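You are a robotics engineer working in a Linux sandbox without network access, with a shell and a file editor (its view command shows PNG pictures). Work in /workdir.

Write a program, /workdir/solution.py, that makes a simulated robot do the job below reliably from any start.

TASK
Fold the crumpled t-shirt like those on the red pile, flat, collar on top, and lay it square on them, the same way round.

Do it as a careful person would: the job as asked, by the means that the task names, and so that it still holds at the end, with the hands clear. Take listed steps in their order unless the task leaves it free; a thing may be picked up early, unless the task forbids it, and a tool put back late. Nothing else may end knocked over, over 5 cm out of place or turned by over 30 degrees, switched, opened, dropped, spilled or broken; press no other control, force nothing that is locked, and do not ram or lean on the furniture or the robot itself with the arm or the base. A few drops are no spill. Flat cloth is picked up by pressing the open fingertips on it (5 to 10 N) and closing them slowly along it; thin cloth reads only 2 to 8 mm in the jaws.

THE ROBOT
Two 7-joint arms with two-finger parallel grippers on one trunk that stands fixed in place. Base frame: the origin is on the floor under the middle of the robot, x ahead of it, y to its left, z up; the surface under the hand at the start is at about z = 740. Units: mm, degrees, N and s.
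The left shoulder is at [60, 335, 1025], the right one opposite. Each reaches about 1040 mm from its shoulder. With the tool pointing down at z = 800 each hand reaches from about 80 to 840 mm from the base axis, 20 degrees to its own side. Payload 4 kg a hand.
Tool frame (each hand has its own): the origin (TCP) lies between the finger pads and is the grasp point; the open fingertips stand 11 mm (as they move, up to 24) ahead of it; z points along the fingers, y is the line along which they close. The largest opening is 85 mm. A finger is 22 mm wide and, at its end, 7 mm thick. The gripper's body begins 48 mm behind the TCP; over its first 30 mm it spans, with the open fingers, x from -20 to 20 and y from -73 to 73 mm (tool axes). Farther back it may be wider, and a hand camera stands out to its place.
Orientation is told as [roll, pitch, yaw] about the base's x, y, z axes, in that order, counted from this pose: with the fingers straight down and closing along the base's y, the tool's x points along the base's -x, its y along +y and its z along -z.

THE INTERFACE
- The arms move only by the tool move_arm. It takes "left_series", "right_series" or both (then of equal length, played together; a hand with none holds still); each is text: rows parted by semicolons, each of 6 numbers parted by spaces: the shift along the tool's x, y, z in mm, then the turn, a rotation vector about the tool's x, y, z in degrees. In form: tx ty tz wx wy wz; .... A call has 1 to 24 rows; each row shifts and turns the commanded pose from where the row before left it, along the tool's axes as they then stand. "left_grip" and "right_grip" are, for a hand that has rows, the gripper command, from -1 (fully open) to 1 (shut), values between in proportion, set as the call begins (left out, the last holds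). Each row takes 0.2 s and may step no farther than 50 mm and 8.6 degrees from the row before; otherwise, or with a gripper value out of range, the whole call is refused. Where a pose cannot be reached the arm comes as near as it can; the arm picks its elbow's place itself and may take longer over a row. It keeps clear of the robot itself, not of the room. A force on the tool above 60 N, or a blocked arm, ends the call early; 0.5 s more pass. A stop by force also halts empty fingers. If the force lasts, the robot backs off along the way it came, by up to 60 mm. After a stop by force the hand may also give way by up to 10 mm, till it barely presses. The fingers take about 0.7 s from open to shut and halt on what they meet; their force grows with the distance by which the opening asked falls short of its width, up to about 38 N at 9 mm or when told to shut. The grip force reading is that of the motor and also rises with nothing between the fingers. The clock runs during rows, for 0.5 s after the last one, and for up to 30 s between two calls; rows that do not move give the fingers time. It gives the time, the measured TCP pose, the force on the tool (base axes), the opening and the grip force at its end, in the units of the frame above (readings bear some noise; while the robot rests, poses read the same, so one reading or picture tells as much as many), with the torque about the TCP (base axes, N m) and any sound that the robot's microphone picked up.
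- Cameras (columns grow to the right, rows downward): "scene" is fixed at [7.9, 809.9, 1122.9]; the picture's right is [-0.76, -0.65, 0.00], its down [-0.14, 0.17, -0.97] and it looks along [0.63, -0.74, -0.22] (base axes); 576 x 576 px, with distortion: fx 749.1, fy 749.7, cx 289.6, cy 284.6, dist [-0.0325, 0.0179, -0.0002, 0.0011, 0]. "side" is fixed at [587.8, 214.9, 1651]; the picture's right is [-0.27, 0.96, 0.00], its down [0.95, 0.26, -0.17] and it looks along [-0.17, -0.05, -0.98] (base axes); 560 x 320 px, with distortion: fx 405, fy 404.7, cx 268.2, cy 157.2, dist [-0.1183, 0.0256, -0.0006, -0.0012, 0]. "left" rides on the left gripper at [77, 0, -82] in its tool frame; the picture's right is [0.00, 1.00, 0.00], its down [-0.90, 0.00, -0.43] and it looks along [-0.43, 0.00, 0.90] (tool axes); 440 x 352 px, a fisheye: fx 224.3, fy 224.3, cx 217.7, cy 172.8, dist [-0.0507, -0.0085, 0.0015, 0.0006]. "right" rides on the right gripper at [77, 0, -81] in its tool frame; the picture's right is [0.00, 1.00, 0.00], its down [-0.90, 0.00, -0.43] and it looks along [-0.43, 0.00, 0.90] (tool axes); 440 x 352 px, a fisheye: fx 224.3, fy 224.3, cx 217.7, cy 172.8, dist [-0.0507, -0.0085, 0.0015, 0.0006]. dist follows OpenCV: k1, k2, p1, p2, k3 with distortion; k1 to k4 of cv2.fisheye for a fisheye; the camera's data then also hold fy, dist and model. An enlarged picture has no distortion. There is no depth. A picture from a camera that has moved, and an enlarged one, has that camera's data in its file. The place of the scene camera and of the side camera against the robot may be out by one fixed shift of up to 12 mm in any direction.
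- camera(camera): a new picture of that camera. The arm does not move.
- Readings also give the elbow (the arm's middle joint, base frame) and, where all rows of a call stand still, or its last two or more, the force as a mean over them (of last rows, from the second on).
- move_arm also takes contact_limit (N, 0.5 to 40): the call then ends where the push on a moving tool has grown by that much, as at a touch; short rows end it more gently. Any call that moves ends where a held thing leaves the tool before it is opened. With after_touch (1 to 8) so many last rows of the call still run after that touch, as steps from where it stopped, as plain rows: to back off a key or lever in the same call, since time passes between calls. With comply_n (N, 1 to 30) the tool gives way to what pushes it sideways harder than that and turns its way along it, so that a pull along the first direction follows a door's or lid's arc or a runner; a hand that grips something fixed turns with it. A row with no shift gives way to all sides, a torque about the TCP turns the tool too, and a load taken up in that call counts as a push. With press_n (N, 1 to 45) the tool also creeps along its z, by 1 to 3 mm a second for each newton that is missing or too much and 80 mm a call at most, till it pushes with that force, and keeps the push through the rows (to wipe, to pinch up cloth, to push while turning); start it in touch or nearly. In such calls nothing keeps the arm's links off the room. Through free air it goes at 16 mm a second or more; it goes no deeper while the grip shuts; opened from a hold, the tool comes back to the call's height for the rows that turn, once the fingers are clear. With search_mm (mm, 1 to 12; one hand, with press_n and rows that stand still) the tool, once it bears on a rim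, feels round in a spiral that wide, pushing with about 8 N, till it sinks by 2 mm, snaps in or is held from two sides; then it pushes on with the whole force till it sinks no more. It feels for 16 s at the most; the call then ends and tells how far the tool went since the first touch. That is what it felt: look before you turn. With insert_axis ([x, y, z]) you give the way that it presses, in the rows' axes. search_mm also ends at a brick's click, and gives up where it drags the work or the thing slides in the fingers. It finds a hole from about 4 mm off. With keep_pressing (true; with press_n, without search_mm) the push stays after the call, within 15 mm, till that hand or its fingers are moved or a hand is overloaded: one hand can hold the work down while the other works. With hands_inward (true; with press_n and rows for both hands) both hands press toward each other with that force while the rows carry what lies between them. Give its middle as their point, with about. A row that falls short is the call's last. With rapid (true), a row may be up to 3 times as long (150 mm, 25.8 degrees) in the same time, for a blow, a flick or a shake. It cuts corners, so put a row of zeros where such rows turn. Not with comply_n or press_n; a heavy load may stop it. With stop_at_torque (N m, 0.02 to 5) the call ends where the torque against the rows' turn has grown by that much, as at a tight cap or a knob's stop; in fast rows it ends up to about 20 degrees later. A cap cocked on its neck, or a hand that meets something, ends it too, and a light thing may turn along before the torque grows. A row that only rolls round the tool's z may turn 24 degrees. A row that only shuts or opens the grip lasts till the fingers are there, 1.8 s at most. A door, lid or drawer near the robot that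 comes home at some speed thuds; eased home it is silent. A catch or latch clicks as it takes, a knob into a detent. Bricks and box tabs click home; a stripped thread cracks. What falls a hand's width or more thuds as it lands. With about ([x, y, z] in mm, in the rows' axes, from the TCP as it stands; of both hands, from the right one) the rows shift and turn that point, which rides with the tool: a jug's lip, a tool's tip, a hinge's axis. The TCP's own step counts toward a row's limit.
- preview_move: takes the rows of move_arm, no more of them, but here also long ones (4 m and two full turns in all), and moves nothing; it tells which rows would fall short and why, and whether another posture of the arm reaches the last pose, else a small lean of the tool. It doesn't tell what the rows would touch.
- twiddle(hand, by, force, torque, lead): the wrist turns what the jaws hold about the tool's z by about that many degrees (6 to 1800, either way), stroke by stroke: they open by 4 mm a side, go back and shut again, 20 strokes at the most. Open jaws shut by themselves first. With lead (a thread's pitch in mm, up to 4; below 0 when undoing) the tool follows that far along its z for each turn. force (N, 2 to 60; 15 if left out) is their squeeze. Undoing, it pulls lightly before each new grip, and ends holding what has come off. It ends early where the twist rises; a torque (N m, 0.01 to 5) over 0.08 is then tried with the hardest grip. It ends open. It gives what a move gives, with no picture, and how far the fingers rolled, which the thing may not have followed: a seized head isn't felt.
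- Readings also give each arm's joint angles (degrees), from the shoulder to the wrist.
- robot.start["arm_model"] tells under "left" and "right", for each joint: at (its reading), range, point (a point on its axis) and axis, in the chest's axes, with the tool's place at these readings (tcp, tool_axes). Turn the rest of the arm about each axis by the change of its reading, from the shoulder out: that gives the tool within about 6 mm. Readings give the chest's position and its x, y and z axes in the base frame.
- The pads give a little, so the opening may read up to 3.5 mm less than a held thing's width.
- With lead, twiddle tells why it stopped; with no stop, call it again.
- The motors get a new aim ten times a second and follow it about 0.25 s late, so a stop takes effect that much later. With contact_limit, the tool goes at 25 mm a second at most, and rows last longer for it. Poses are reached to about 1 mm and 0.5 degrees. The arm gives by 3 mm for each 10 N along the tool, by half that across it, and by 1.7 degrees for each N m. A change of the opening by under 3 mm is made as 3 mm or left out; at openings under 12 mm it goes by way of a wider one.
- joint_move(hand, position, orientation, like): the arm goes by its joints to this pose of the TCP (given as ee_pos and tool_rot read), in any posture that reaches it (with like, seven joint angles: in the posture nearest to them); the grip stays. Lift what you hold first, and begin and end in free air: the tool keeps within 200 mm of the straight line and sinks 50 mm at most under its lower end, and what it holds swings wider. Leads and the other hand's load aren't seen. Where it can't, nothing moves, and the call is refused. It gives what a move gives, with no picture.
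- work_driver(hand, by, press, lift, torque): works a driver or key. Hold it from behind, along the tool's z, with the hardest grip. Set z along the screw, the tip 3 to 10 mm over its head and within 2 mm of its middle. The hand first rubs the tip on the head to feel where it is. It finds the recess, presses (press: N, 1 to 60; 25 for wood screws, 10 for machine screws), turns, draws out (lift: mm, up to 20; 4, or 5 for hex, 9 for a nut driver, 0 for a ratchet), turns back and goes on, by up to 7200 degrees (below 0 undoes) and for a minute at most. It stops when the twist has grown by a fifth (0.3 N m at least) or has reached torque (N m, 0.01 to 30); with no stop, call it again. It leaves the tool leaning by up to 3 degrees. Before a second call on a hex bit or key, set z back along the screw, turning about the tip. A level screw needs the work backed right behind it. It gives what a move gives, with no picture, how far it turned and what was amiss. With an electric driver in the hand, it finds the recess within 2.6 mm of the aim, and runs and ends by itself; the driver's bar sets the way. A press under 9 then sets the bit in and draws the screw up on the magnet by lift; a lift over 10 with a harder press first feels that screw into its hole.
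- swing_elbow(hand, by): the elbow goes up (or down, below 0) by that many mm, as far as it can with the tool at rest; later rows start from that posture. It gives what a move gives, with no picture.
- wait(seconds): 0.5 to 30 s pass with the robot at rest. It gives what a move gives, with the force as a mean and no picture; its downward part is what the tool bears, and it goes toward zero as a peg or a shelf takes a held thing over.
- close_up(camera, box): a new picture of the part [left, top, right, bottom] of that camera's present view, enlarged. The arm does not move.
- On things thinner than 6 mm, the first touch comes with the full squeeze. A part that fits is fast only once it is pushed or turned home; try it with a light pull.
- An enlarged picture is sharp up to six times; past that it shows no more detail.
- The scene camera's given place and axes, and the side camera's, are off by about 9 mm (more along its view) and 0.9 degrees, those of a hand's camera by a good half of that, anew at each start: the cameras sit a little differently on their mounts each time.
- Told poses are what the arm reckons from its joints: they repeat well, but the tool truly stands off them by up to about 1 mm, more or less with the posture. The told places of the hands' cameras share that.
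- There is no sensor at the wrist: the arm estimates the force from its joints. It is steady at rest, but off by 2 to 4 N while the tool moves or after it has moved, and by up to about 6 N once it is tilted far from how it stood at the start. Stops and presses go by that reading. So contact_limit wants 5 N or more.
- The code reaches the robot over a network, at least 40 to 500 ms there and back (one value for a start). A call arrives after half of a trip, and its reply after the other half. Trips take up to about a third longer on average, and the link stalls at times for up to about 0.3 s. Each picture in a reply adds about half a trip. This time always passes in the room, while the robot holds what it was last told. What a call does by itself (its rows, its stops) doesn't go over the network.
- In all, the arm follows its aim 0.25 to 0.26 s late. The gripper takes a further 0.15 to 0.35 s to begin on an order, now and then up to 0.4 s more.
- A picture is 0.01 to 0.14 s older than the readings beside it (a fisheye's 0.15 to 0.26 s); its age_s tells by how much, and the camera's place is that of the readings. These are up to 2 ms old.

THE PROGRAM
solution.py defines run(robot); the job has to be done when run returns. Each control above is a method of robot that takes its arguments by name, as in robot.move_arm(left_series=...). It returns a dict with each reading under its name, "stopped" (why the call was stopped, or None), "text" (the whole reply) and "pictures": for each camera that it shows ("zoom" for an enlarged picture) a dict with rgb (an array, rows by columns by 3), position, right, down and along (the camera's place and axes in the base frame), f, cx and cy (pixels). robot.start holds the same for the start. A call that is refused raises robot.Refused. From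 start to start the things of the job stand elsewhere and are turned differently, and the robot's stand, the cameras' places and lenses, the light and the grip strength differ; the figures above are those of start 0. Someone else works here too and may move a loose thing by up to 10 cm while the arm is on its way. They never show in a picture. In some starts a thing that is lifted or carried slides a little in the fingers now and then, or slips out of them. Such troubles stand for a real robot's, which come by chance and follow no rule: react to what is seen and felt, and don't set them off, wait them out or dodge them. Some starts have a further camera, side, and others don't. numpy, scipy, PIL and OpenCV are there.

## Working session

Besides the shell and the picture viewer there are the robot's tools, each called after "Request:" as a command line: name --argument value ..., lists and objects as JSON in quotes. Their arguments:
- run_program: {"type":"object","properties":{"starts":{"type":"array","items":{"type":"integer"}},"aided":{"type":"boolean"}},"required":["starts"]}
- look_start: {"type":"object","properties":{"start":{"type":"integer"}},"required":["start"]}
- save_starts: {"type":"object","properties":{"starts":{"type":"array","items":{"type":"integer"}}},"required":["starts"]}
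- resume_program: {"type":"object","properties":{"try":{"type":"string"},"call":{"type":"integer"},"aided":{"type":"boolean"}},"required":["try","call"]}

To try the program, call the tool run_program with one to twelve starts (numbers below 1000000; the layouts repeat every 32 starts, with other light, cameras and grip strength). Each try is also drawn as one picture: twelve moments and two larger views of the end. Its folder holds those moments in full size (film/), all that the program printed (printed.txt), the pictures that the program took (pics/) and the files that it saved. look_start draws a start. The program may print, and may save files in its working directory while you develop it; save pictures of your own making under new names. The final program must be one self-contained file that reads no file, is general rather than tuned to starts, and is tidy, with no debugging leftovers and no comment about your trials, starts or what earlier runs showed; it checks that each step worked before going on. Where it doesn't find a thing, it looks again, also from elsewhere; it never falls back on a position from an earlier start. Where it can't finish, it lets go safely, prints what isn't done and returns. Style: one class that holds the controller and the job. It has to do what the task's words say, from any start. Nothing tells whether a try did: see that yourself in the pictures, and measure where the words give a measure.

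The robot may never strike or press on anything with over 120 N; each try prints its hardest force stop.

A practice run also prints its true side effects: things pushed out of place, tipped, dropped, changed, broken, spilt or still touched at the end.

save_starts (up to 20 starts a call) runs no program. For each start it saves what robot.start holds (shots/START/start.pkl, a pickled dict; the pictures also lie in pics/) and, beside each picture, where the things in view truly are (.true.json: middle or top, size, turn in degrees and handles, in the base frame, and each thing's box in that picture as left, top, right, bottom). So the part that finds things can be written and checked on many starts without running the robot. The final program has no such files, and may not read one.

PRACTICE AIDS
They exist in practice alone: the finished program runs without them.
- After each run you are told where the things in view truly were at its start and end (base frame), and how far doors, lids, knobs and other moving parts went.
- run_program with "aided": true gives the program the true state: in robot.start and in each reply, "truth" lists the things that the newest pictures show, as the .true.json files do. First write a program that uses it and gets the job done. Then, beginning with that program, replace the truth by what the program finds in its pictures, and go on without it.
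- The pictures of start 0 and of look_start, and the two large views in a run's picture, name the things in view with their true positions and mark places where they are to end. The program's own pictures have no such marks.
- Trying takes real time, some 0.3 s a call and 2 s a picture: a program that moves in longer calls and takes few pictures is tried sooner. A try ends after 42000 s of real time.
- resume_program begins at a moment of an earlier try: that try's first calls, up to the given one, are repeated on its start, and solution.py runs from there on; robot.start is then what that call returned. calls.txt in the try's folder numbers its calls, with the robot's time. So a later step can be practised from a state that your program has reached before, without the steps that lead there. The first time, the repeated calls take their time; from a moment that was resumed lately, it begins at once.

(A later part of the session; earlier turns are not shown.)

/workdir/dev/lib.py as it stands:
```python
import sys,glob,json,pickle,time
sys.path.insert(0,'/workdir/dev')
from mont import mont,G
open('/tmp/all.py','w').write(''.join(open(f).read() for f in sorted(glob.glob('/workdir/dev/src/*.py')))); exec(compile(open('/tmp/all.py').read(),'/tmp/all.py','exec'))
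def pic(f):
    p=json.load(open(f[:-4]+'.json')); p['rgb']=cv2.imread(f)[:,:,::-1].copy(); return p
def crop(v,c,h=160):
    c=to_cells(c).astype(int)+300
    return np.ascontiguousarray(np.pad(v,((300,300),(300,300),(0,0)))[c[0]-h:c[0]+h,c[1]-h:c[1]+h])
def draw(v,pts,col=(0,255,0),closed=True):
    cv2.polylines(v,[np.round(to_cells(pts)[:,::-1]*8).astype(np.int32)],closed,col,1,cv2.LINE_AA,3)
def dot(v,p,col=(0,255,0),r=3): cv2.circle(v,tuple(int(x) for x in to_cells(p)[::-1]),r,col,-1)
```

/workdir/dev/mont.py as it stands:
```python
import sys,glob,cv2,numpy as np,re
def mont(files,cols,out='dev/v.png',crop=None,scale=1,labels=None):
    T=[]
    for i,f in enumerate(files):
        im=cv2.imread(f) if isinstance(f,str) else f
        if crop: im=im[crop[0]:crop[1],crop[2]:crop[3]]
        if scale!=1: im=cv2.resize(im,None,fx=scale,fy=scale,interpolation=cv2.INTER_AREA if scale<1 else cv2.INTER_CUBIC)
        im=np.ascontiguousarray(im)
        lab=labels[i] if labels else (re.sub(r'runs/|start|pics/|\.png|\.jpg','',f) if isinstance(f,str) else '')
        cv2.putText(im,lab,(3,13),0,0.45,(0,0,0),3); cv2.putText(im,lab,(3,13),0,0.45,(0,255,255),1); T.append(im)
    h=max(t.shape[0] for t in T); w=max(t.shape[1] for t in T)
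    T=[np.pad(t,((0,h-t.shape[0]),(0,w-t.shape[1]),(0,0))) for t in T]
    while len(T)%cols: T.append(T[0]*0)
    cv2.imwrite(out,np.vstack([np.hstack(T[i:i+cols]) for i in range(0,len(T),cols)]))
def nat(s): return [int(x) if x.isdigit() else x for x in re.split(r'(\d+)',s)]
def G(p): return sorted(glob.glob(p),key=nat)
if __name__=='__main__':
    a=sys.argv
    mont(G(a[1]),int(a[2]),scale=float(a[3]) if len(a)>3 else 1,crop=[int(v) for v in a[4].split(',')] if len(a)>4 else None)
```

```bash
cd /workdir; cat dev/src/d_job.py
```

```text
    # Laying the shirt out. A lay ends with the hands at a frame's origin, moving along its
    # heading, with the cloth behind them.

    def crowding(self, frames, body, fringe):
        """How badly cloth lies in each frame: its body and its fringe, over an edge or the pile."""
        total = 0
        for points, margin, scale in ((body, 22, 9), (fringe, 8, 35)):
            points = place(frames[:, None], points)
            for free, weight in ((self.table_margin(points), 1), (self.pile_distance(points), 1.4)):
                total = total + (weight * np.maximum(margin - free, 0).max(-1) / scale) ** 2
        return total

    def frames_for(self, body, fringe, then):
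        """The frames that have room for the cloth, and what each costs, the next steps included."""
        (near, right), (_, left) = self.edges
        frames = np.stack(np.meshgrid(np.arange(near + 24, 900, 20), np.arange(max(right, -700), min(left, 700), 15),
                                      np.arange(-180, 180, 10)), -1).reshape(-1, 3)
        frames = frames[self.table_margin(place(frames[:, None], body[::3])).min(-1) > -10]
        cost = self.crowding(frames, np.vstack([body, (body[::2] + body.mean(0)) / 2, body.mean(0)]), fringe)
        frames, cost = frames[cost < cost.min() + 40], cost[cost < cost.min() + 40]
        return frames, cost + then(frames)

    def plan_lay(self, pinches, span, hang, room, give, flips=(False, True), check=lambda frame: 0):
        """Chooses where to lay the cloth, and with which hands; returns the frame and the plan.

        pinches holds one pinch or two, the latter with the cloth on the left of the line from
        the second to the first. room holds the frames that come into question and their costs;
        check gives a closer estimate of what the next steps cost.
        """
        frames, cost = room
        stations = np.array([(0, hang + 36, hang + 12), (0, 62, 52), (0, 12, 5), (0, 0, 70)], float)
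        landing = place(frames[:, None], list(itertools.product(np.linspace(-span / 2, span / 2, 7), (0, 35, 70))))
        cost = cost + 1000 * (self.pile_distance(landing).min(-1) < 32) + sum(40 * alike(frames, frame) for frame in self.shunned)
        options = []
        for order, flip in itertools.product(itertools.permutations(pinches[0], len(pinches)), flips):
            across = np.array([1, -1]) * (-span if flip else span) / 2
            tips = {hand: raised(frames, stations + [x, 0, 0]) for hand, x in zip(order, across)}
            grasp = {hand: pinch[hand] for hand, pinch in zip(order, pinches)}
            turn = np.zeros(len(frames))
            if len(order) == 2:
                turn = (wrap(heading(tips["left"][:, 0] - tips["right"][:, 0]) - 90)
                        - wrap(heading(grasp["left"] - grasp["right"]) - 90))
            start = effort({hand: np.array([[*grasp[hand][:2], 0]]) for hand in order}, {hand: grasp[hand][2] for hand in order})
            total = cost + effort(tips)[:, :3].sum(-1) + 2 * start + (turn / 60) ** 2 + flip
            for _ in range(6):
                k = total.argmin()
                options.append((total[k], cost[k], frames[k], (grasp, {hand: tips[hand][k] for hand in order}, turn[k])))
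                total = np.where(alike(frames, frames[k]), np.inf, total)
        plans = []
        for _, own, frame, way in sorted(options, key=lambda option: option[0])[:8]:
            plan, total, left = self.best_plan(self.lay_tracks(*way), give)
            later = check(frame) if left <= MOST_STRAIN else 0
            plans.append((left > MOST_STRAIN or own > 1000, own + total / 2 + 4 * left ** 2 + 4 * later ** 2, frame, plan))
            if max(left, later) < 1.3:
                break
        impossible, _, frame, plan = min(plans, key=lambda entry: entry[:2])
        self.last_lay = frame
        if impossible:
            raise OutOfReach("the arms can't lay the shirt out")
        return frame, plan

    def lay_tracks(self, grasp, tips, turn):
        """The hands' poses from these pinches through these places, turning by so many degrees."""
        start = np.mean(list(grasp.values()), 0)[:2]
        inward = self.shirt_place - start
        inward *= min(1, 55 / max(length(inward), 1))
        centre = 0.6 * (start + inward) + 0.4 * np.mean(list(tips.values()), 0)[0, :2]
        tracks = {}
        for hand, stations in tips.items():
            spot, yaw = grasp[hand][:2], grasp[hand][2]
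            midway = centre + length(spot - start) * unit(heading(spot - start) + 0.6 * turn)
            track = [(*spot, 90, yaw), (*spot, -0.5, yaw), (*(spot + inward - 0.04 * (spot - start)), 110, yaw),
                     (*midway, 0.9 * stations[0, 2], yaw + 0.6 * turn), *[(*s, yaw + turn) for s in stations]]
            tracks[hand] = np.c_[track, np.zeros((len(track), 2))] + [0, 0, TABLE, 0, 0, 0]
        return tracks

    def pinchable(self, shirt):
        """The part of the shirt's mask where fingers have the table under them and room."""
        return shirt & (self.table_margin(VIEW_POINTS) > 8) & (self.pile_distance(VIEW_POINTS) > 22)

    def plan_strip(self, pinch):
        def then(frames):
            return 2 * shared_effort(frames, [(0, 20, 150), (0, 420, 150)]).min(0)

        body = resample(mirrored([(20, -10), (70, 200), (70, 430)]), 70)
        room = self.frames_for(body, mirrored([(110, 330), (50, 490)]), then)
        return self.plan_lay([pinch], 0, 490, room, LOOSE_GIVE, flips=(False,))

    def draw_out(self, shirt, tip):
        """Hangs the shirt from one tip and lays it as a strip, whose far end is one of its corners."""
        frame, plan = self.plan_strip(find_pinch(self.pinchable(shirt), tip))
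        self.carry(plan, 32, 49, 32)
        self.shirt_place = place(frame, (0, 230))
        return place(frame, [(1, 0), (-1, 0)])

    def spread(self, shirt, tips):
        """Hangs the shirt from two tips, pulls it just taut between them and lays it out."""
        def then(frames):
            return 2 * shared_effort(frames, mirrored([(130, 310, 0)]), 0).min(0) + (frames[:, 2] / 45) ** 2

        pinches = [find_pinch(self.pinchable(shirt), tip) for tip in tips]
        if within(np.r_[tips[0], heading(tips[0] - tips[1]) - 90], self.shirt_place)[1] < 0:
            pinches.reverse()
        body = resample(mirrored([(235, -5), (160, 60), (150, 335)]), 70)
        room = self.frames_for(body, mirrored([(255, 0), (200, 150)]), then)
        frame, plan = self.plan_lay(pinches, 460, 345, room, LOOSE_GIVE)
        self.pinch(plan, 32)
        span = min(0.95 * length(plan["left"][1, :2] - plan["right"][1, :2]), 460)
        self.move(self.spanned(plan, span, slice(2, 5)), step=49)
        if span < 450:
            self.move({hand: poses[4:5] for hand, poses in plan.items()}, contact_limit=6)
            span = length(self.pose("left")[:2] - self.pose("right")[:2]) - 20
        self.lay_down(self.spanned(plan, span, slice(4, None)), 49, 32)
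        self.shirt_place = place(frame, (0, 140))
        return place(frame, mirrored([(span / 2, 12)]))

    def spanned(self, plan, span, part):
        """A part of a plan with the hands no farther apart than this."""
        tracks = {hand: poses[part].copy() for hand, poses in plan.items()}
        apart = tracks["left"][:, :2] - tracks["right"][:, :2]
        for hand, poses in tracks.items():
            poses[:, :2] -= SIDE[hand] * apart / 2 * np.maximum(1 - span / length(apart), 0)[:, None]
        return self.eased(tracks, LOOSE_GIVE[part])[0]

    def fold_effort(self, frames):
        """How hard a shirt that lies flat in each of these frames is to fold and put on the pile."""
        total = shared_effort(frames, mirrored([(60, 225, 0)]), 90).min(0)
        for side in (1, -1):
            total += (shared_effort(frames, [(side * 100, down, 0) for down in (44, 410)], 0)
                      + shared_effort(frames, [(-side * 70, down, 180) for down in (44, 410)]) / 2).min(0)
        return total + (wrap(frames[:, 2] - self.pile[2]) / 50) ** 2

    def fold_strain(self, frame):
        """By how far the arms would be past their limits in folding a shirt that lies flat in this frame."""
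        plans = [self.plan_tuck(frame, side, 90, 175) for side in (1, -1)] + [self.plan_half(frame)]
        return max(left for _, left in plans)

    def lay_by_hem(self, shirt, hem):
        """Hangs the shirt from its hem and lays it flat, the same side up, where it can be folded."""
        def collar(frames):
            return np.append(place(frames, (0, SHIRT_LENGTH)), frames[..., 2:] + 180, -1)

        up = heading(hem[0] - hem[1]) - 90
        pinches = [find_pinch(self.pinchable(shirt), corner, [up]) for corner in hem[::-1]]
        body = resample(tucked(OUTLINE, 160, -160), 60) * [1, -1] + [0, SHIRT_LENGTH]
        sleeves = mirrored(HALF_OUTLINE[5:8]) * [1, -1] + [0, SHIRT_LENGTH]
        span = max(length(pinches[0]["left"][:2] - pinches[1]["left"][:2]) - 4, 235)
        room = self.frames_for(body, sleeves, lambda frames: self.fold_effort(collar(frames)))
        frame, plan = self.plan_lay(pinches, span, SHIRT_LENGTH, room, NEAT_GIVE, (False,),
                                    lambda frame: self.fold_strain(collar(frame)))
        self.carry(plan, 32, 47, 30)
        self.shirt_place = place(frame, (0, SHIRT_LENGTH / 2))
        return place(frame, mirrored([(span / 2, 12)]))

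    def turn_over(self, shirt, frame):
        """Hangs the flat shirt from one side and lays it with its other face up."""
        edge, choices = contour(self.pinchable(shirt)), []
        for side in (1, -1):
            ends = (np.array([SLEEVE_TIP, HALF_OUTLINE[-1]]) * [side, 1])[::-side]
            tips = edge[length(edge[:, None] - place(frame, ends)).argmin(0)]
            cost = shared_effort(frame[None], np.c_[ends, [100, 100]]).min() + length(tips - place(frame, ends)).sum() / 40
            choices.append((cost, tips))
        pinches = [find_pinch(self.pinchable(shirt), tip) for tip in min(choices, key=lambda choice: choice[0])[1]]
        first, second = (pinch["left"][:2] for pinch in pinches)
        held, span = np.r_[(first + second) / 2, heading(first - second) - 90], length(first - second) - 12

        def laid(points):
            return within(held, place(frame, points)) * [-1, 1] + [0, 12]

        def then(frames):
            left, right = np.swapaxes(raised(frames, np.c_[laid([(-130, 415), (130, 415)]), [0, 0]]), 0, 1)
            up = heading(left - right) - 90
            return 2 * effort({"left": left, "right": right}, dict.fromkeys(HANDS, up)) + (wrap(up) / 50) ** 2

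        room = self.frames_for(laid(resample(tucked(OUTLINE, 150, -150), 60)), laid(mirrored(HALF_OUTLINE[6:8])), then)
        goal, plan = self.plan_lay(pinches, span, 420, room, LOOSE_GIVE, flips=(True,))
        self.carry(plan, 32, 49, 32)
        self.shirt_place = place(goal, laid((0, SHIRT_LENGTH / 2)))
        return place(goal, mirrored([(span / 2, 12)]))
```

```bash
cd /workdir; cat dev/src/e_job.py; cat dev/src/y_dev.py; cat dev/mk.sh dev/exp.py dev/sm.sh
```

```text
    def fitted(self, shirt, frame, lines):
        """The shirt's frame and fold lines, and the errors of its body's and its sleeves' outline."""
        def visible(points):
            return (self.table_margin(points) > 6) & (self.pile_distance(points) > 35)

        frame, lines, points, errors = fit_outline(shirt, frame, lines, visible)
        sleeve = np.abs(points[:, 0]) > HALF_BODY + 8
        return frame, lines, np.abs(errors[~sleeve]), np.abs(errors[sleeve])

    def open_out(self):
        """Works on the shirt till it lies flat with its print up; returns its frame."""
        held, hem_lays, spreads, setbacks = None, 0, 0, 0
        for _ in range(30):
            shirt, white = self.see_shirt()
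            hem, whole = find_hem(shirt), False
            if hem:
                up = heading(hem[0] - hem[1]) - 90
                frame, _, body, sleeves = self.fitted(shirt, np.r_[np.mean(hem, 0) + SHIRT_LENGTH * unit(up), up], {})
                whole = np.percentile(body, 70) < 14
                self.note(f"hem {whole} {frame} body {np.percentile(body, [50, 70, 90, 100])} sleeves {np.percentile(np.r_[sleeves, 0], [50, 80, 100])} print {area(white)}")
            self.note(f"area {area(shirt)} hem_lays {hem_lays} spreads {spreads}")
            if whole and area(white) > 1500 and np.percentile(body, 90) < 6 + 3 * hem_lays:
                if self.fold_strain(frame) <= MOST_STRAIN:
                    return frame
                self.note("folds out of reach")
                self.shunned.append(self.last_lay)
            try:
                if setbacks >= 3:
                    held, hem_lays, spreads = self.draw_out(shirt, self.any_spot(shirt)), 0, 0
                elif whole and area(white) < 400:
                    held, hem_lays, spreads = self.turn_over(shirt, frame), 0, 0
                elif hem and hem_lays < (4 if whole else 2):
                    held, hem_lays = self.lay_by_hem(shirt, hem), hem_lays + 1
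                elif held is None or spreads >= 7:
                    held, hem_lays, spreads = self.draw_out(shirt, self.sharpest_tip(shirt)), 0, 0
                else:
                    tips = self.outer_tips(shirt, held) if hem_lays else self.far_tips(shirt, held)
                    held, hem_lays, spreads = self.spread(shirt, tips), 0, spreads + 1
                setbacks = 0
            except Trouble as trouble:
                self.note(f"trouble {trouble}")
                setbacks += 1
                if isinstance(trouble, OutOfReach):
                    self.shunned.append(self.last_lay)
                laid = self.let_go()
                if laid is not None:
                    held, hem_lays = laid, 0
        raise Trouble("the shirt couldn't be laid flat")

    def note(self, text):
        pass

    def sharpest_tip(self, shirt):
        edge = contour(self.pinchable(shirt))
        tips = np.c_[edge, np.full(len(edge), 100)]
        reach = np.minimum(*(effort({hand: tips}) for hand in HANDS))
        score = corners(edge)[1] + 0.4 * length(edge - middle(shirt)) - 8 * reach - 100 * (self.pile_distance(edge) < 35)
        return edge[score.argmax()]

    def far_tips(self, shirt, held):
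        """The tip that hung lowest from the line last held, and the tip farthest from that."""
        edge = contour(self.pinchable(shirt))
        depth = length(edge[:, None] - np.linspace(*held, 12)).min(-1)
        sharp = 0.25 * corners(edge)[1]
        first = edge[(depth + sharp).argmax()]
        return first, edge[(length(edge - first) + sharp).argmax()]

    def outer_tips(self, shirt, hem):
        """The two tips that reach out farthest to the sides, well away from the hem: the sleeves."""
        edge = contour(self.pinchable(shirt))
        across, depth = np.moveaxis(within(np.r_[hem[0], heading(hem[0] - hem[1]) - 90], edge), -1, 0)
        return tuple(edge[(side * across + 0.5 * np.minimum(depth, 330)).argmax()] for side in (1, -1))

    def any_spot(self, shirt):
        spots = VIEW_POINTS[self.pinchable(shirt)]
        return spots[self.random.integers(len(spots))]

    def let_go(self):
        """Frees and parks both hands, laying down what they hold. Returns the line held, if cloth was laid."""
        holder = min(filter(self.holds, HANDS), default=None,
                     key=lambda hand: length(self.pose(hand)[:2] - SHOULDER[hand][:2]))
        self.grip([hand for hand in HANDS if hand != holder], 45)
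        self.rise(HANDS)
        held = None
        if holder:
            with suppress(Trouble):
                high = np.array([520, SIDE[holder] * 300, TABLE + 480, 0, 15, 0], float)
                self.unwind(OTHER[holder], self.parked(OTHER[holder]))
                self.unwind(holder, high)
                frame, plan = self.plan_strip({holder: high[[0, 1, 3]]})
                self.lay_down({holder: plan[holder][4:]}, 49, 32)
                self.shirt_place, held = place(frame, (0, 230)), place(frame, [(1, 0), (-1, 0)])
            self.grip([holder], 45)
            self.rise([holder])
        self.park()
        return held

    # Folding

    def plan_tuck(self, frame, side, line, height):
        """A plan to lift the shirt along a line and lay it back so that the side beyond ends up under."""
        path = [(0, 90, 0), (0, -0.5, 0), (-0.8 * height, height, 0), (-0.95 * height, height - 5, 0),
                (-65, 55, 20), (-15, 20, 30), (20, 6, 30), (10, 70, 15)]
        tracks = [[(*place(frame, (side * (line + out), down)), TABLE + up, frame[2], 0, -side * roll)
                   for out, up, roll in path] for down in (44, SHIRT_LENGTH - 17)]
        give = np.array([(20, 40, 10), (15, 40, 0)] + [(15, 40, 30)] * 2 + [(15, 40, 20)] * 3 + [(30, 40, 40)], float)
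        return self.shared_plan(tracks, give)

    def fold_sides(self, frame):
        """Tucks both sides under; returns the frame in the middle of the strip that is left."""
        lines, half = {}, self.pile_size[0] / 2
        first = min((1, -1), key=lambda side: length(place(frame, (side * 150, 200)) - self.pile_middle))
        for side, height in ((first, 185), (-first, 160)):
            line = half - 2 - 0.4 * (lines.get(first, half) - half)
            self.fold(*self.plan_tuck(frame, side, line, height), 30)
            shirt, white = self.see_shirt()
            frame, lines, body, _ = self.fitted(shirt, np.r_[place(frame, (side * 15, 0)), frame[2]], {**lines, side: line + 4})
            self.note(f"tuck {frame} {lines} body {np.percentile(body, [50, 70, 90, 100])} print {area(white)} {within(frame, middle(white))}")
            if np.percentile(body, 90) > 11 or abs(lines[side] - half) > 20 or area(white) < 400:
                raise Trouble("a side didn't fold under neatly")
        return np.r_[place(frame, ((lines[1] - lines[-1]) / 2, 0)), frame[2]]

    def plan_half(self, frame):
        """A plan to pick the strip up across its middle, which halves it, and lay it on the pile."""
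        fold, top = self.pile_size[1] + 8, self.pile_top + 6
        goal = np.r_[self.pile[:2], frame[2] + wrap(self.pile[2] - frame[2])]
        path = [(frame, fold, TABLE + 90, 0), (frame, fold, TABLE - 1, 0), (frame, fold - 110, TABLE + 170, 0),
                (frame, fold - 150, top + 255, 0), (goal, -45, top + 250, 0), (goal, -45, top + 205, 0),
                (goal, fold - 80, top + 50, 20), (goal, fold - 14, top + 6, 35), (goal, fold + 10, top + 60, 25)]
        tracks = [[(*place(at, (side * 58, down)), z, at[2] + 90, 0, -lean) for at, down, z, lean in path]
                  for side in (1, -1)]
        give = np.array([(20, 30, 10), (12, 30, 5), (15, 20, 30)] + [(15, 25, 40)] * 3
                        + [(12, 20, 25), (10, 15, 20), (30, 40, 40)], float)
        return self.shared_plan(tracks, give)

    def fold(self, plan, left, opening):
        if left > 2 * MOST_STRAIN:
            raise OutOfReach("the arms can't reach the fold")
        self.carry(plan, opening, 35, 24)

    def work(self):
        self.survey()
        for _ in range(3):
            try:
                frame = self.fold_sides(self.open_out())
                self.measure_pile()
                self.fold(*self.plan_half(frame), 50)
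                break
            except Trouble as trouble:
                self.note(f"trouble {trouble}")
                self.let_go()
        self.final()


import time,os,re,builtins,pickle,traceback
np.set_printoptions(suppress=True,precision=1,linewidth=200)
def log(*a):
    with open('log.txt','a') as f: builtins.print(*a,file=f)
class Dev(ShirtFolder):
    def __init__(s,robot):
        super().__init__(robot); s.t0=time.time(); s.n=0; s.calls=0; s.marks=[]; s.view=None
        m=re.search(r'start(\d+)',os.getcwd()); s.id=int(m.group(1)) if m else -1
    limit=3900
    def final(s):
        s.shots=[s.look(s.pile_middle,190)[1],s.look(s.pile_middle,190,None,70)[1]]; s.truth(); log('FINAL pile',s.pile,s.pile_size,s.pile_top)
        pickle.dump({k:v for k,v in vars(s).items() if k in('mounts','edges','pile','pile_size','pile_top','shirt_place','calls','shots')},open('final.pkl','wb'))
        s.view=top_view(s.shots[0],s.pile_top+12); s.c=s.pile_middle; s.n+=1
        cv2.polylines(s.view,[to_cells(place(s.pile,packet_outline(*s.pile_size)))[:,::-1].round().astype(np.int32)],True,(0,255,0)); s.save(); s.park()
    def note(s,text): log('  *',text)
    def call(s,control,**kw):
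        r=super().call(control,**kw); s.calls+=1; l=s.state
        if control in('camera','close_up'): return r
        if control=='preview_move':
            log('      preview',r['text'][:250]); return r
        if time.time()-s.t0>s.limit or 'passed its limit' in (l['stopped'] or ''): log('ABORT',l['stopped']); raise SystemExit
        st=[f.name for f in traceback.extract_stack()[:-1] if f.filename==traceback.extract_stack()[-1].filename and f.name not in('run','work','move','carry','<genexpr>')]
        n=max([v.count(';')+1 for k,v in kw.items() if k.endswith('series')]+[0])
        log(f"[{time.time()-s.t0:5.0f}] #{s.calls} t={l['t']:.1f} {'>'.join(st[-3:])} {n}r {(l['stopped'] or '')[:90]}",*[f"{h[0].upper()}{s.pose(h).round().astype(int).tolist()} F{l[h+'_ft_force']} w{l[h+'_width']} q{np.round(l[h+'_joint angles']).astype(int).tolist()}".replace(', ',',') for h in HANDS if h+'_series' in kw or kw.get('hand')==h])
        for ln in r['text'].split('\n'):
            if not re.match(r'(t:|left_|right_|chest|left joints|right joints|stop)',ln): log('      !',ln[:200])
        return r
    def truth(s):
        t=s.state.get('truth')
        if t is None: return None
        if isinstance(t,dict): t=t['things']
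        for x in t:
            if 'lies_open' in x: log('   truth',{k:v for k,v in x.items() if k not in('name','box','corners')}); return x
    def see_shirt(s):
        shirt,white=super().see_shirt(); s.truth(); s.n+=1; s.view=top_view(s.last[1],743); s.c=middle(shirt); s.save()
        pickle.dump({k:v for k,v in vars(s).items() if k in('mounts','edges','pile','pile_size','pile_top','shirt_place','calls')}|{'pic':s.last[1]},open(f's{s.n:02d}.pkl','wb'))
        log(f'  * SEE {s.n} at call {s.calls}'); return shirt,white
    def save(s):
        c=to_cells(s.c).astype(int)+200
        cv2.imwrite(f'c{s.n:02d}.png',np.pad(s.view,((200,200),(200,200),(0,0)))[c[0]-160:c[0]+160,c[1]-160:c[1]+160,::-1])
    def pinch(s,plan,opening):
        if s.view is not None:
            for h,p in plan.items():
                a,b=(tuple(int(v) for v in to_cells(p[1][:2]+k*opening/2*unit(p[1][3]+90))[::-1]) for k in(1,-1))
                cv2.line(s.view,a,b,(0,255,0) if h=='left' else (0,160,255),2)
            op=[f.name for f in traceback.extract_stack() if f.name in('draw_out','spread','lay_by_hem','turn_over','fold')]
            c=to_cells(s.c).astype(int); cv2.putText(s.view,op[-1] if op else '',(int(c[1])-155,int(c[0])+152),0,0.5,(0,0,255)); s.save()
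        super().pinch(plan,opening)
    def best_plan(s,tracks,give):
        r=super().best_plan(tracks,give); log(f'      plan {list(tracks)} {r[1]:.1f} {r[2]:.1f}'); return r
    def look(s,*a,**k):
        s.last=super().look(*a,**k); return s.last
def guarded(f):
    def run(robot):
        try: f(robot)
        except (Exception,SystemExit): log(traceback.format_exc())
    return run
cd /workdir; cat dev/src/*.py ${1:-dev/exp.py} > solution.py; python3 -m py_compile solution.py; date
@guarded
def run(robot):
    Dev(robot).work()
cd /workdir; for d in $(ls -dv runs/$1_start*); do echo "== ${d##*_}: $(grep -E '^\[' $d/log.txt | tail -1 | cut -c1-20) $(grep -E 'lay_down>grip|\* trouble|folds out|ABORT|FINAL|Error' $d/log.txt | sed -E 's/.* (\w+)>lay_down>grip.*/\1/; s/  \* trouble (.{0,60}).*/[!\1]/; s/FINAL.*/FINAL/; s/lay_by_hem/hem/; s/draw_out/strip/' | tr '\n' ' ')"; done
```

```bash
cd /workdir; sh dev/sm.sh 019; ls runs/019_start5*; cat dev/fin.py; cat dev/seq.py; cat dev/st.py; cat dev/zs.py; tail -5 runs/019_start5*/log.txt | cut -c1-600
```

```text
== start0: [ 3898] #167 t=456.6 strip spread spread spread hem hem spread hem hem ABORT None     if time.time()-s.t0>s.limit or 'passed its limit' in (l['stopped'] or ''): log('ABORT',l['stopped']); raise SystemExit 
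== start1: [ 3880] #192 t=440.8 strip spread spread hem hem spread turn_over hem hem spread ABORT None     if time.time()-s.t0>s.limit or 'passed its limit' in (l['stopped'] or ''): log('ABORT',l['stopped']); raise SystemExit 
== start2: [ 3886] #168 t=473.2 strip spread spread hem turn_over spread spread hem hem ABORT None     if time.time()-s.t0>s.limit or 'passed its limit' in (l['stopped'] or ''): log('ABORT',l['stopped']); raise SystemExit 
== start3: [ 3900] #162 t=376.7 strip spread spread spread hem turn_over spread spread hem ABORT None     if time.time()-s.t0>s.limit or 'passed its limit' in (l['stopped'] or ''): log('ABORT',l['stopped']); raise SystemExit 
== start4: [ 3864] #170 t=431.7 strip spread spread hem hem spread turn_over hem hem ABORT None     if time.time()-s.t0>s.limit or 'passed its limit' in (l['stopped'] or ''): log('ABORT',l['stopped']); raise SystemExit 
== start5: [ 3508] #154 t=343.9 strip spread spread spread hem fold fold fold FINAL 
== start6: [ 3897] #186 t=469.8 strip spread spread hem spread hem hem hem fold fold fold ABORT None     if time.time()-s.t0>s.limit or 'passed its limit' in (l['stopped'] or ''): log('ABORT',l['stopped']); raise SystemExit 
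== start7: [ 3689] #167 t=376.0 strip spread spread spread spread hem fold fold fold FINAL 
== start8: [ 3896] #174 t=392.1 strip spread spread spread spread hem turn_over hem spread ABORT None     if time.time()-s.t0>s.limit or 'passed its limit' in (l['stopped'] or ''): log('ABORT',l['stopped']); raise SystemExit 
== start9: [ 3882] #160 t=417.0 strip spread spread spread hem turn_over hem fold ABORT None     if time.time()-s.t0>s.limit or 'passed its limit' in (l['stopped'] or ''): log('ABORT',l['stopped']); raise SystemExit 
== start10: [ 3886] #163 t=420.2 strip [!the arm stopped in row 1 (right hand): the held thing left t] let_go spread spread spread hem fold fold ABORT None     if time.time()-s.t0>s.limit or 'passed its limit' in (l['stopped'] or ''): log('ABORT',l['stopped']); raise SystemExit 
== start11: [ 3884] #171 t=379.5 strip spread spread spread spread spread spread [!the arm stopped in row 3 (right hand): the held thing left t] let_go ABORT None     if time.time()-s.t0>s.limit or 'passed its limit' in (l['stopped'] or ''): log('ABORT',l['stopped']); raise SystemExit 
c01.png
c02.png
c03.png
c04.png
c05.png
c06.png
c07.png
c08.png
c09.png
calls.txt
film
film.png
final.pkl
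log.txt
pics
printed.txt
s01.pkl
s02.pkl
s03.pkl
s04.pkl
s05.pkl
s06.pkl
s07.pkl
s08.pkl
solution.py
from lib import *
def fview(s,p,h,half=170,g=0.65):
    k=int(2*half/g); I=np.indices((k,k)); fr=s['pile']; P=place(fr,np.dstack([half-g*I[1],s['pile_size'][1]/2-half+g*I[0]]))
    px=project(p,np.dstack([P,np.full((k,k),h)])).astype(np.float32); v=cv2.remap(np.ascontiguousarray(p['rgb'][:,:,::-1]),px[...,0],px[...,1],cv2.INTER_CUBIC)
    v=cv2.convertScaleAbs(v,alpha=1.3); o=packet_outline(*s['pile_size']); q=np.c_[(half-o[:,0])/g,(o[:,1]+half-s['pile_size'][1]/2)/g]
    cv2.polylines(v,[q.round().astype(np.int32)],True,(0,255,0),1,cv2.LINE_AA); return v
if __name__=='__main__':
    T=[];L=[]
    for f in G(sys.argv[1]+'/final.pkl'):
        s=pickle.load(open(f,'rb')); T.append(fview(s,s['shots'][0],s['pile_top']+14)); L.append(f[5:-10]); print(f,s['pile'],s['pile_size'],s['pile_top'])
    mont(T,int(sys.argv[2]),labels=L,scale=float(sys.argv[3]))
import sys; sys.path.insert(0,'dev')
from mont import *
fs=[]; n=int(sys.argv[3]) if len(sys.argv)>3 else 0; C=int(sys.argv[4]) if len(sys.argv)>4 else 9
for s in sys.argv[2].split(','):
    f=G(f'runs/{sys.argv[1]}_start{s}/c*.png')[n:]; fs+=f+[np.zeros((320,320,3),np.uint8)]*(-len(f)%C)
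mont(fs,C,scale=1800/C/300,crop=(10,320,10,310))
from zs import *
class Rob: start={}; Refused=KeyError
def load(d,n):
    s=pickle.load(open(f'{d}/s{n:02d}.pkl','rb')); b=ShirtFolder(Rob); p=s.pop('pic'); vars(b).update(s); return b,p
def states(pat):
    for d in G(pat):
        T=steps(d)
        for n in range(1,len(T)+1):
            b,p=load(d,n); shirt,white=b.loose_cloth(p); yield d,n,b,p,shirt,white,T[n-1]
from lib import *
import re,ast
def steps(d):
    T=[];t=None
    for ln in open(d+'/log.txt'):
        if ln.startswith('   truth'): t=ast.literal_eval(ln[9:])
        m=re.match(r'  \* SEE (\d+)',ln)
        if m: T.append(t)
    return T
def zoom(d,n,half=290,g=1.1):
    s=pickle.load(open(f'{d}/s{n:02d}.pkl','rb')); t=steps(d)[n-1]; c=s['shirt_place']
    k=int(2*half/g); P=np.dstack([c[0]+half-g*np.indices((k,k))[0],c[1]+half-g*np.indices((k,k))[1],np.full((k,k),743.)])
    px=project(s['pic'],P).astype(np.float32); v=cv2.remap(np.ascontiguousarray(s['pic']['rgb'][:,:,::-1]),px[...,0],px[...,1],cv2.INTER_CUBIC)
    v=cv2.convertScaleAbs(v,alpha=1.35)
    if t:
        for nm,p in zip(['H1','H2','S1','S2','N'],t['own_corners']+[t['neck']]):
            q=(int((c[1]+half-p[1])/g),int((c[0]+half-p[0])/g)); cv2.circle(v,q,3,(0,255,255),-1); cv2.putText(v,f'{nm} {p[2]-740:.0f}',(q[0]+4,q[1]),0,0.45,(255,255,0),1)
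    return v
if __name__=='__main__':
    L=[(a.split(':')[0],int(n)) for a in sys.argv[1:] for n in a.split(':')[1].split(',')]
    mont([zoom('runs/'+d.replace('_','_start'),n) for d,n in L],3,labels=[f'{d}:{n}' for d,n in L])
[ 3502] #148 t=337.8 look>look>travel 10r  L[429,621,1016,30,0,0] F[-1.6,0.7,-2.3] w85.2 q[-9,27,48,80,-20,82,26] R[556,-198,1179,16,18,0] F[0.6,0.8,0.6] w85.2 q[-24,28,-75,62,35,92,-22]
[ 3505] #151 t=340.6 look>look>travel 6r  L[430,620,1020,30,0,0] F[0.0,0.8,-1.6] w85.2 q[-9,27,48,80,-20,82,26] R[555,-197,1179,85,18,0] F[-0.7,-0.5,-0.1] w85.2 q[-22,44,-91,44,40,110,46]
   truth {'centre': [581.0, -185.0, 793.0], 'top_z': 820.0, 'own_corners': [[679.0, -145.0, 788.0], [680.0, -262.0, 792.0], [638.0, -171.0, 787.0], [635.0, -206.0, 794.0]], 'lies_open': 0.29, 'neck': [693.0, -199.0, 784.0]}
FINAL pile [ 707.3 -191.9  356.4] [176.9 217.9] 778.7114232999114
[ 3508] #154 t=343.9 final>park>travel 6r  L[430,621,1020,30,0,0] F[-0.5,0.3,-1.2] w85.2 q[-8,26,48,80,-19,82,26] R[432,-619,1023,-30,0,0] F[0.3,-1.7,-0.3] w85.2 q[-74,38,-70,76,36,89,-22]
```

```bash
cd /workdir; ls shots | head -40; cat shots/0/pics/*scene*.true.json 2>/dev/null | head -80 || ls shots/0/pics; nproc; free -g
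```

```text
0
1
10
11
12
13
14
15
16
17
18
19
2
20
21
22
23
24
25
26
27
28
29
3
30
31
4
5
6
7
8
9
{"time_s": 0.0, "things": [{"name": "red kids t-shirt", "centre": [618.0, 325.0, 766.0], "corners": [[501.0, 325.0, 745.0], [582.0, 231.0, 771.0], [740.0, 269.0, 747.0], [616.0, 440.0, 748.0]], "top_z": 813.0, "own_corners": [[637.0, 324.0, 741.0], [586.0, 369.0, 741.0], [555.0, 396.0, 745.0], [703.0, 276.0, 741.0]], "lies_open": 0.24, "neck": [582.0, 435.0, 741.0], "box": [56, 393, 241, 534]}, {"name": "folded kids t-shirt", "centre": [595.0, -15.0, 771.0], "size": [189.0, 229.0, 21.0], "yaw": -96.0, "tilt": 0, "foot_top_z": [761.0, 782.0], "box": [258, 340, 441, 405]}, {"name": "folded kids t-shirt", "centre": [605.0, -18.0, 750.0], "size": [189.0, 229.0, 21.0], "yaw": -98.0, "tilt": 0, "foot_top_z": [738.0, 762.0], "box": [253, 372, 434, 421]}]}2
               total        used        free      shared  buff/cache   available
Mem:               3           0           3           0           0           3
Swap:              0           0           0
```

```bash
cd /workdir; python3 dev/fin.py 'runs/019_*' 2 1.2; cat runs/019_start5/printed.txt | tail -20
```

```text
runs/019_start5/final.pkl [ 707.3 -191.9  356.4] [176.9 217.9] 778.7114232999114
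runs/019_start7/final.pkl [723.3  82.5 338.4] [180.3 223.1] 773.6584054124653
```

View /workdir/dev/v.png

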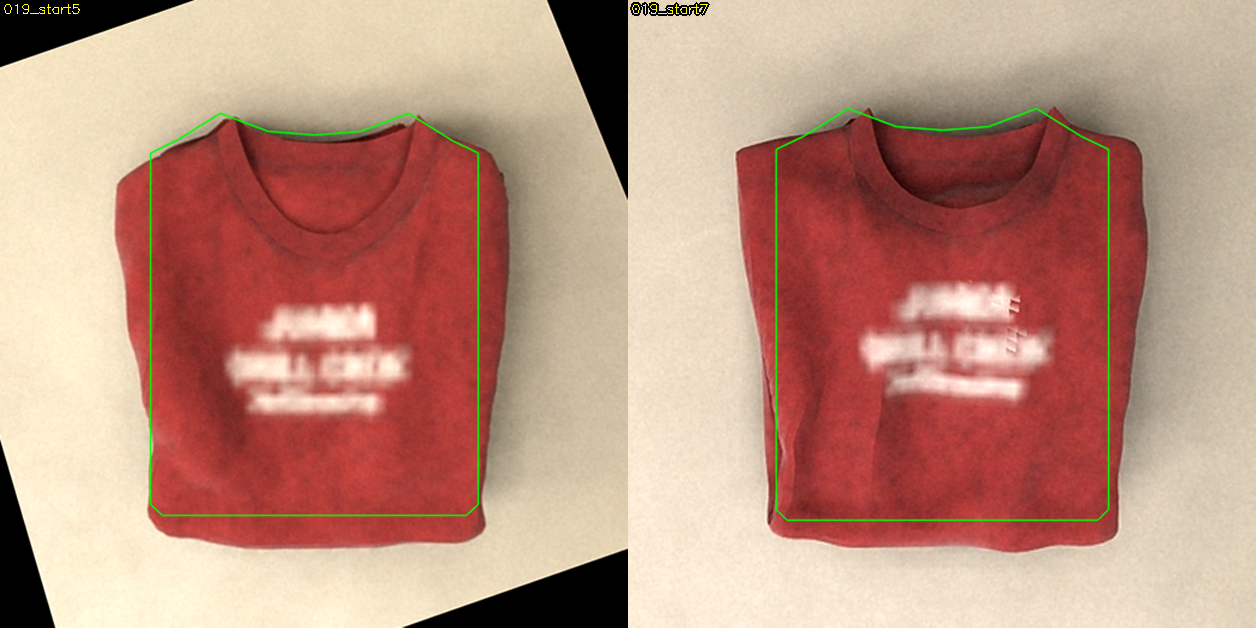

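View /workdir/runs/019_start5/film.png

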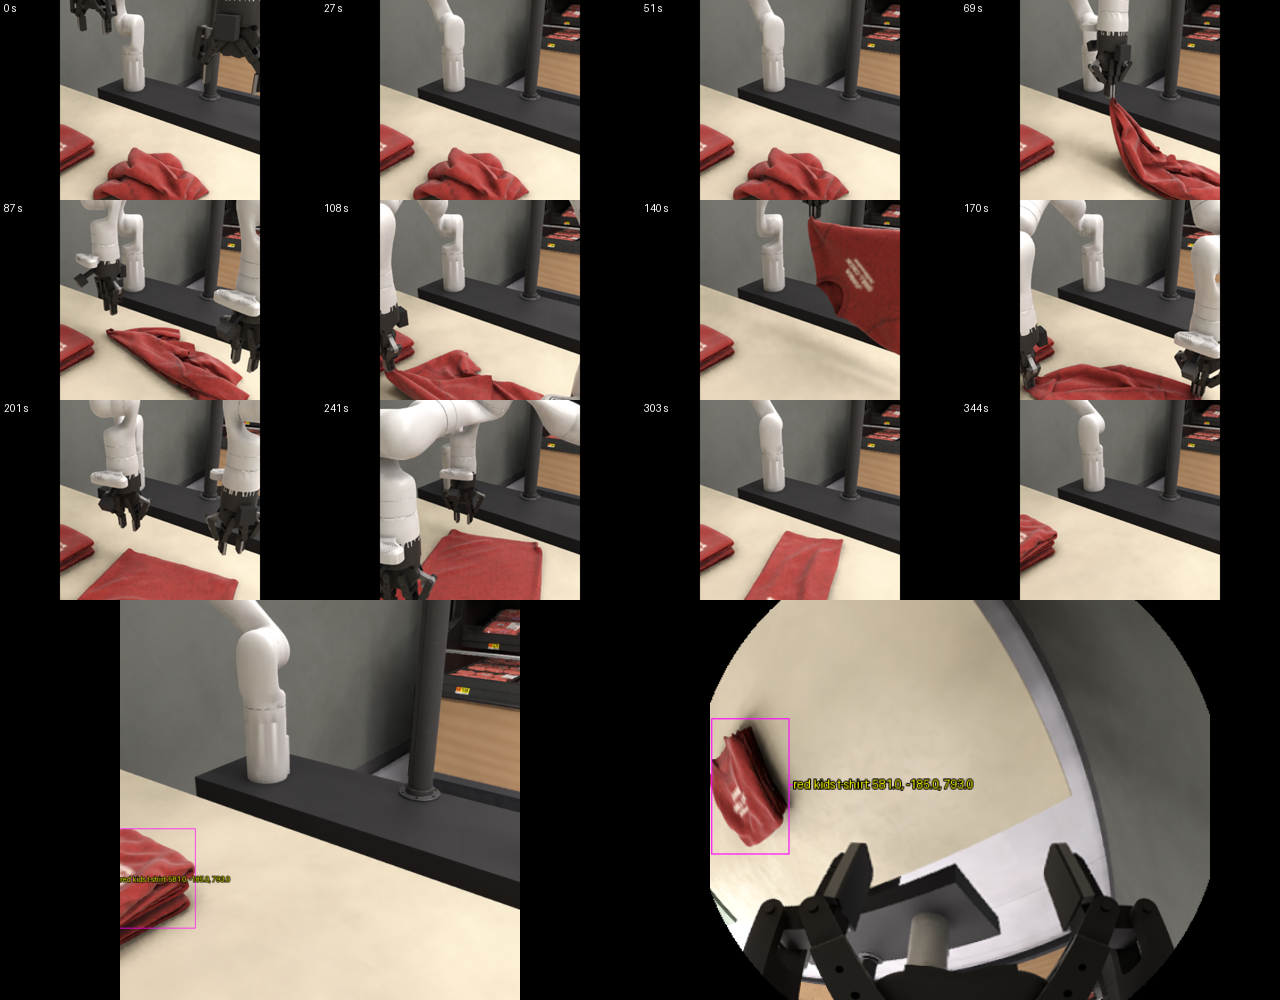

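```bash
cd /workdir; python3 dev/seq.py 019 0,1,4,6 3 8; grep -E 'hem (True|False)' runs/019_start{0,1,4,6}/log.txt | cut -c1-200
```

```text
runs/019_start0/log.txt:  * hem False [804.2 307.2 -12.5] body [ 12.1  36.9 119.1 129.4] sleeves [20.4 58.3 76. ] print 0.0
runs/019_start0/log.txt:  * hem True [506.2  98.  -81.4] body [ 2.6 11.1 19.5 25.1] sleeves [14.6 19.7 52.8] print 3916.0
runs/019_start0/log.txt:  * hem True [755.5 306.3 -14.1] body [ 3.5 10.3 41.6 52.8] sleeves [ 7.8 14.  24.9] print 3752.0
runs/019_start0/log.txt:  * hem True [520.2  97.9 -79. ] body [ 3.8 10.7 21.  23.3] sleeves [23.9 39.  56.2] print 3908.0
runs/019_start0/log.txt:  * hem False [543.4 102.3 -78.9] body [ 4.6 17.6 26.4 29. ] sleeves [31.7 53.3 78.5] print 3948.0
runs/019_start1/log.txt:  * hem False [ 715.2 -291.1  -67.1] body [16.2 24.9 42.5 86.2] sleeves [104.8 135.6 155.6] print 0.0
runs/019_start1/log.txt:  * hem False [598.8 -69.  -49.3] body [ 9.8 25.6 30.1 37.7] sleeves [52.8 74.1 99.6] print 0.0
runs/019_start1/log.txt:  * hem False [632.4 -16.6  -2.3] body [ 7.  15.5 21.3 25.4] sleeves [34.6 52.3 75.4] print 0.0
runs/019_start1/log.txt:  * hem True [801.3 -94.   -1.1] body [ 4.6 13.7 20.9 23.1] sleeves [ 4.4 11.6 35.3] print 0.0
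runs/019_start1/log.txt:  * hem False [602.6 201.3  56.2] body [ 8.  15.4 23.8 44.9] sleeves [10.1 19.3 37.6] print 3396.0
runs/019_start1/log.txt:  * hem False [642.1  28.4   4.1] body [ 7.5 15.  17.8 30.8] sleeves [16.6 45.2 71.5] print 3716.0
runs/019_start1/log.txt:  * hem True [795.4 -90.1   1.3] body [ 4.2  8.9 12.2 15.1] sleeves [34.3 54.  80.1] print 3916.0
runs/019_start4/log.txt:  * hem False [ 583.6 -259.7  -82.4] body [ 20.8  45.4  74.  107.3] sleeves [ 52.8  92.7 144.1] print 0.0
runs/019_start4/log.txt:  * hem False [ 555.6 -164.8  -60.1] body [25.4 45.6 61.9 79. ] sleeves [ 61.  122.3 150.7] print 0.0
runs/019_start4/log.txt:  * hem False [ 638.4 -129.8  -34. ] body [22.7 33.1 42.1 56.9] sleeves [ 54.6  76.  110.5] print 0.0
runs/019_start4/log.txt:  * hem True [731.2  37.2  -8.1] body [ 2.1  5.8 26.5 34.2] sleeves [19.2 36.7 54.9] print 0.0
runs/019_start4/log.txt:  * hem False [688.6 -58.8 -31.6] body [ 3.3 17.4 36.3 48.1] sleeves [18.6 38.4 59.5] print 3816.0
runs/019_start4/log.txt:  * hem True [637.1 -64.6 -39.6] body [ 2.   3.3  9.8 18.2] sleeves [25.7 46.2 65.7] print 3940.0
runs/019_start4/log.txt:  * hem True [661.7 -73.7 -30. ] body [ 1.5  3.3  5.1 19. ] sleeves [21.  41.  52.8] print 3988.0
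runs/019_start6/log.txt:  * hem False [792.9 517.1  67.4] body [ 11.2  29.1  62.6 108.6] sleeves [ 57.2 146.  175.7] print 168.0
runs/019_start6/log.txt:  * hem True [783.8 280.7 -21.6] body [ 3.2 10.1 19.6 21.4] sleeves [ 5.1 10.8 23.4] print 3524.0
runs/019_start6/log.txt:  * hem True [801.8 264.    8.2] body [ 3.5  5.3  9.7 17.8] sleeves [25.4 41.  55.5] print 4152.0
runs/019_start6/log.txt:  * hem True [569.1  58.2 -80.2] body [ 3.2  7.7 19.5 27.1] sleeves [22.2 41.2 58.3] print 4140.0
runs/019_start6/log.txt:  * hem True [562.6  54.9 -82.8] body [ 2.   4.4 10.2 20.3] sleeves [15.4 40.5 57. ] print 4236.0
```

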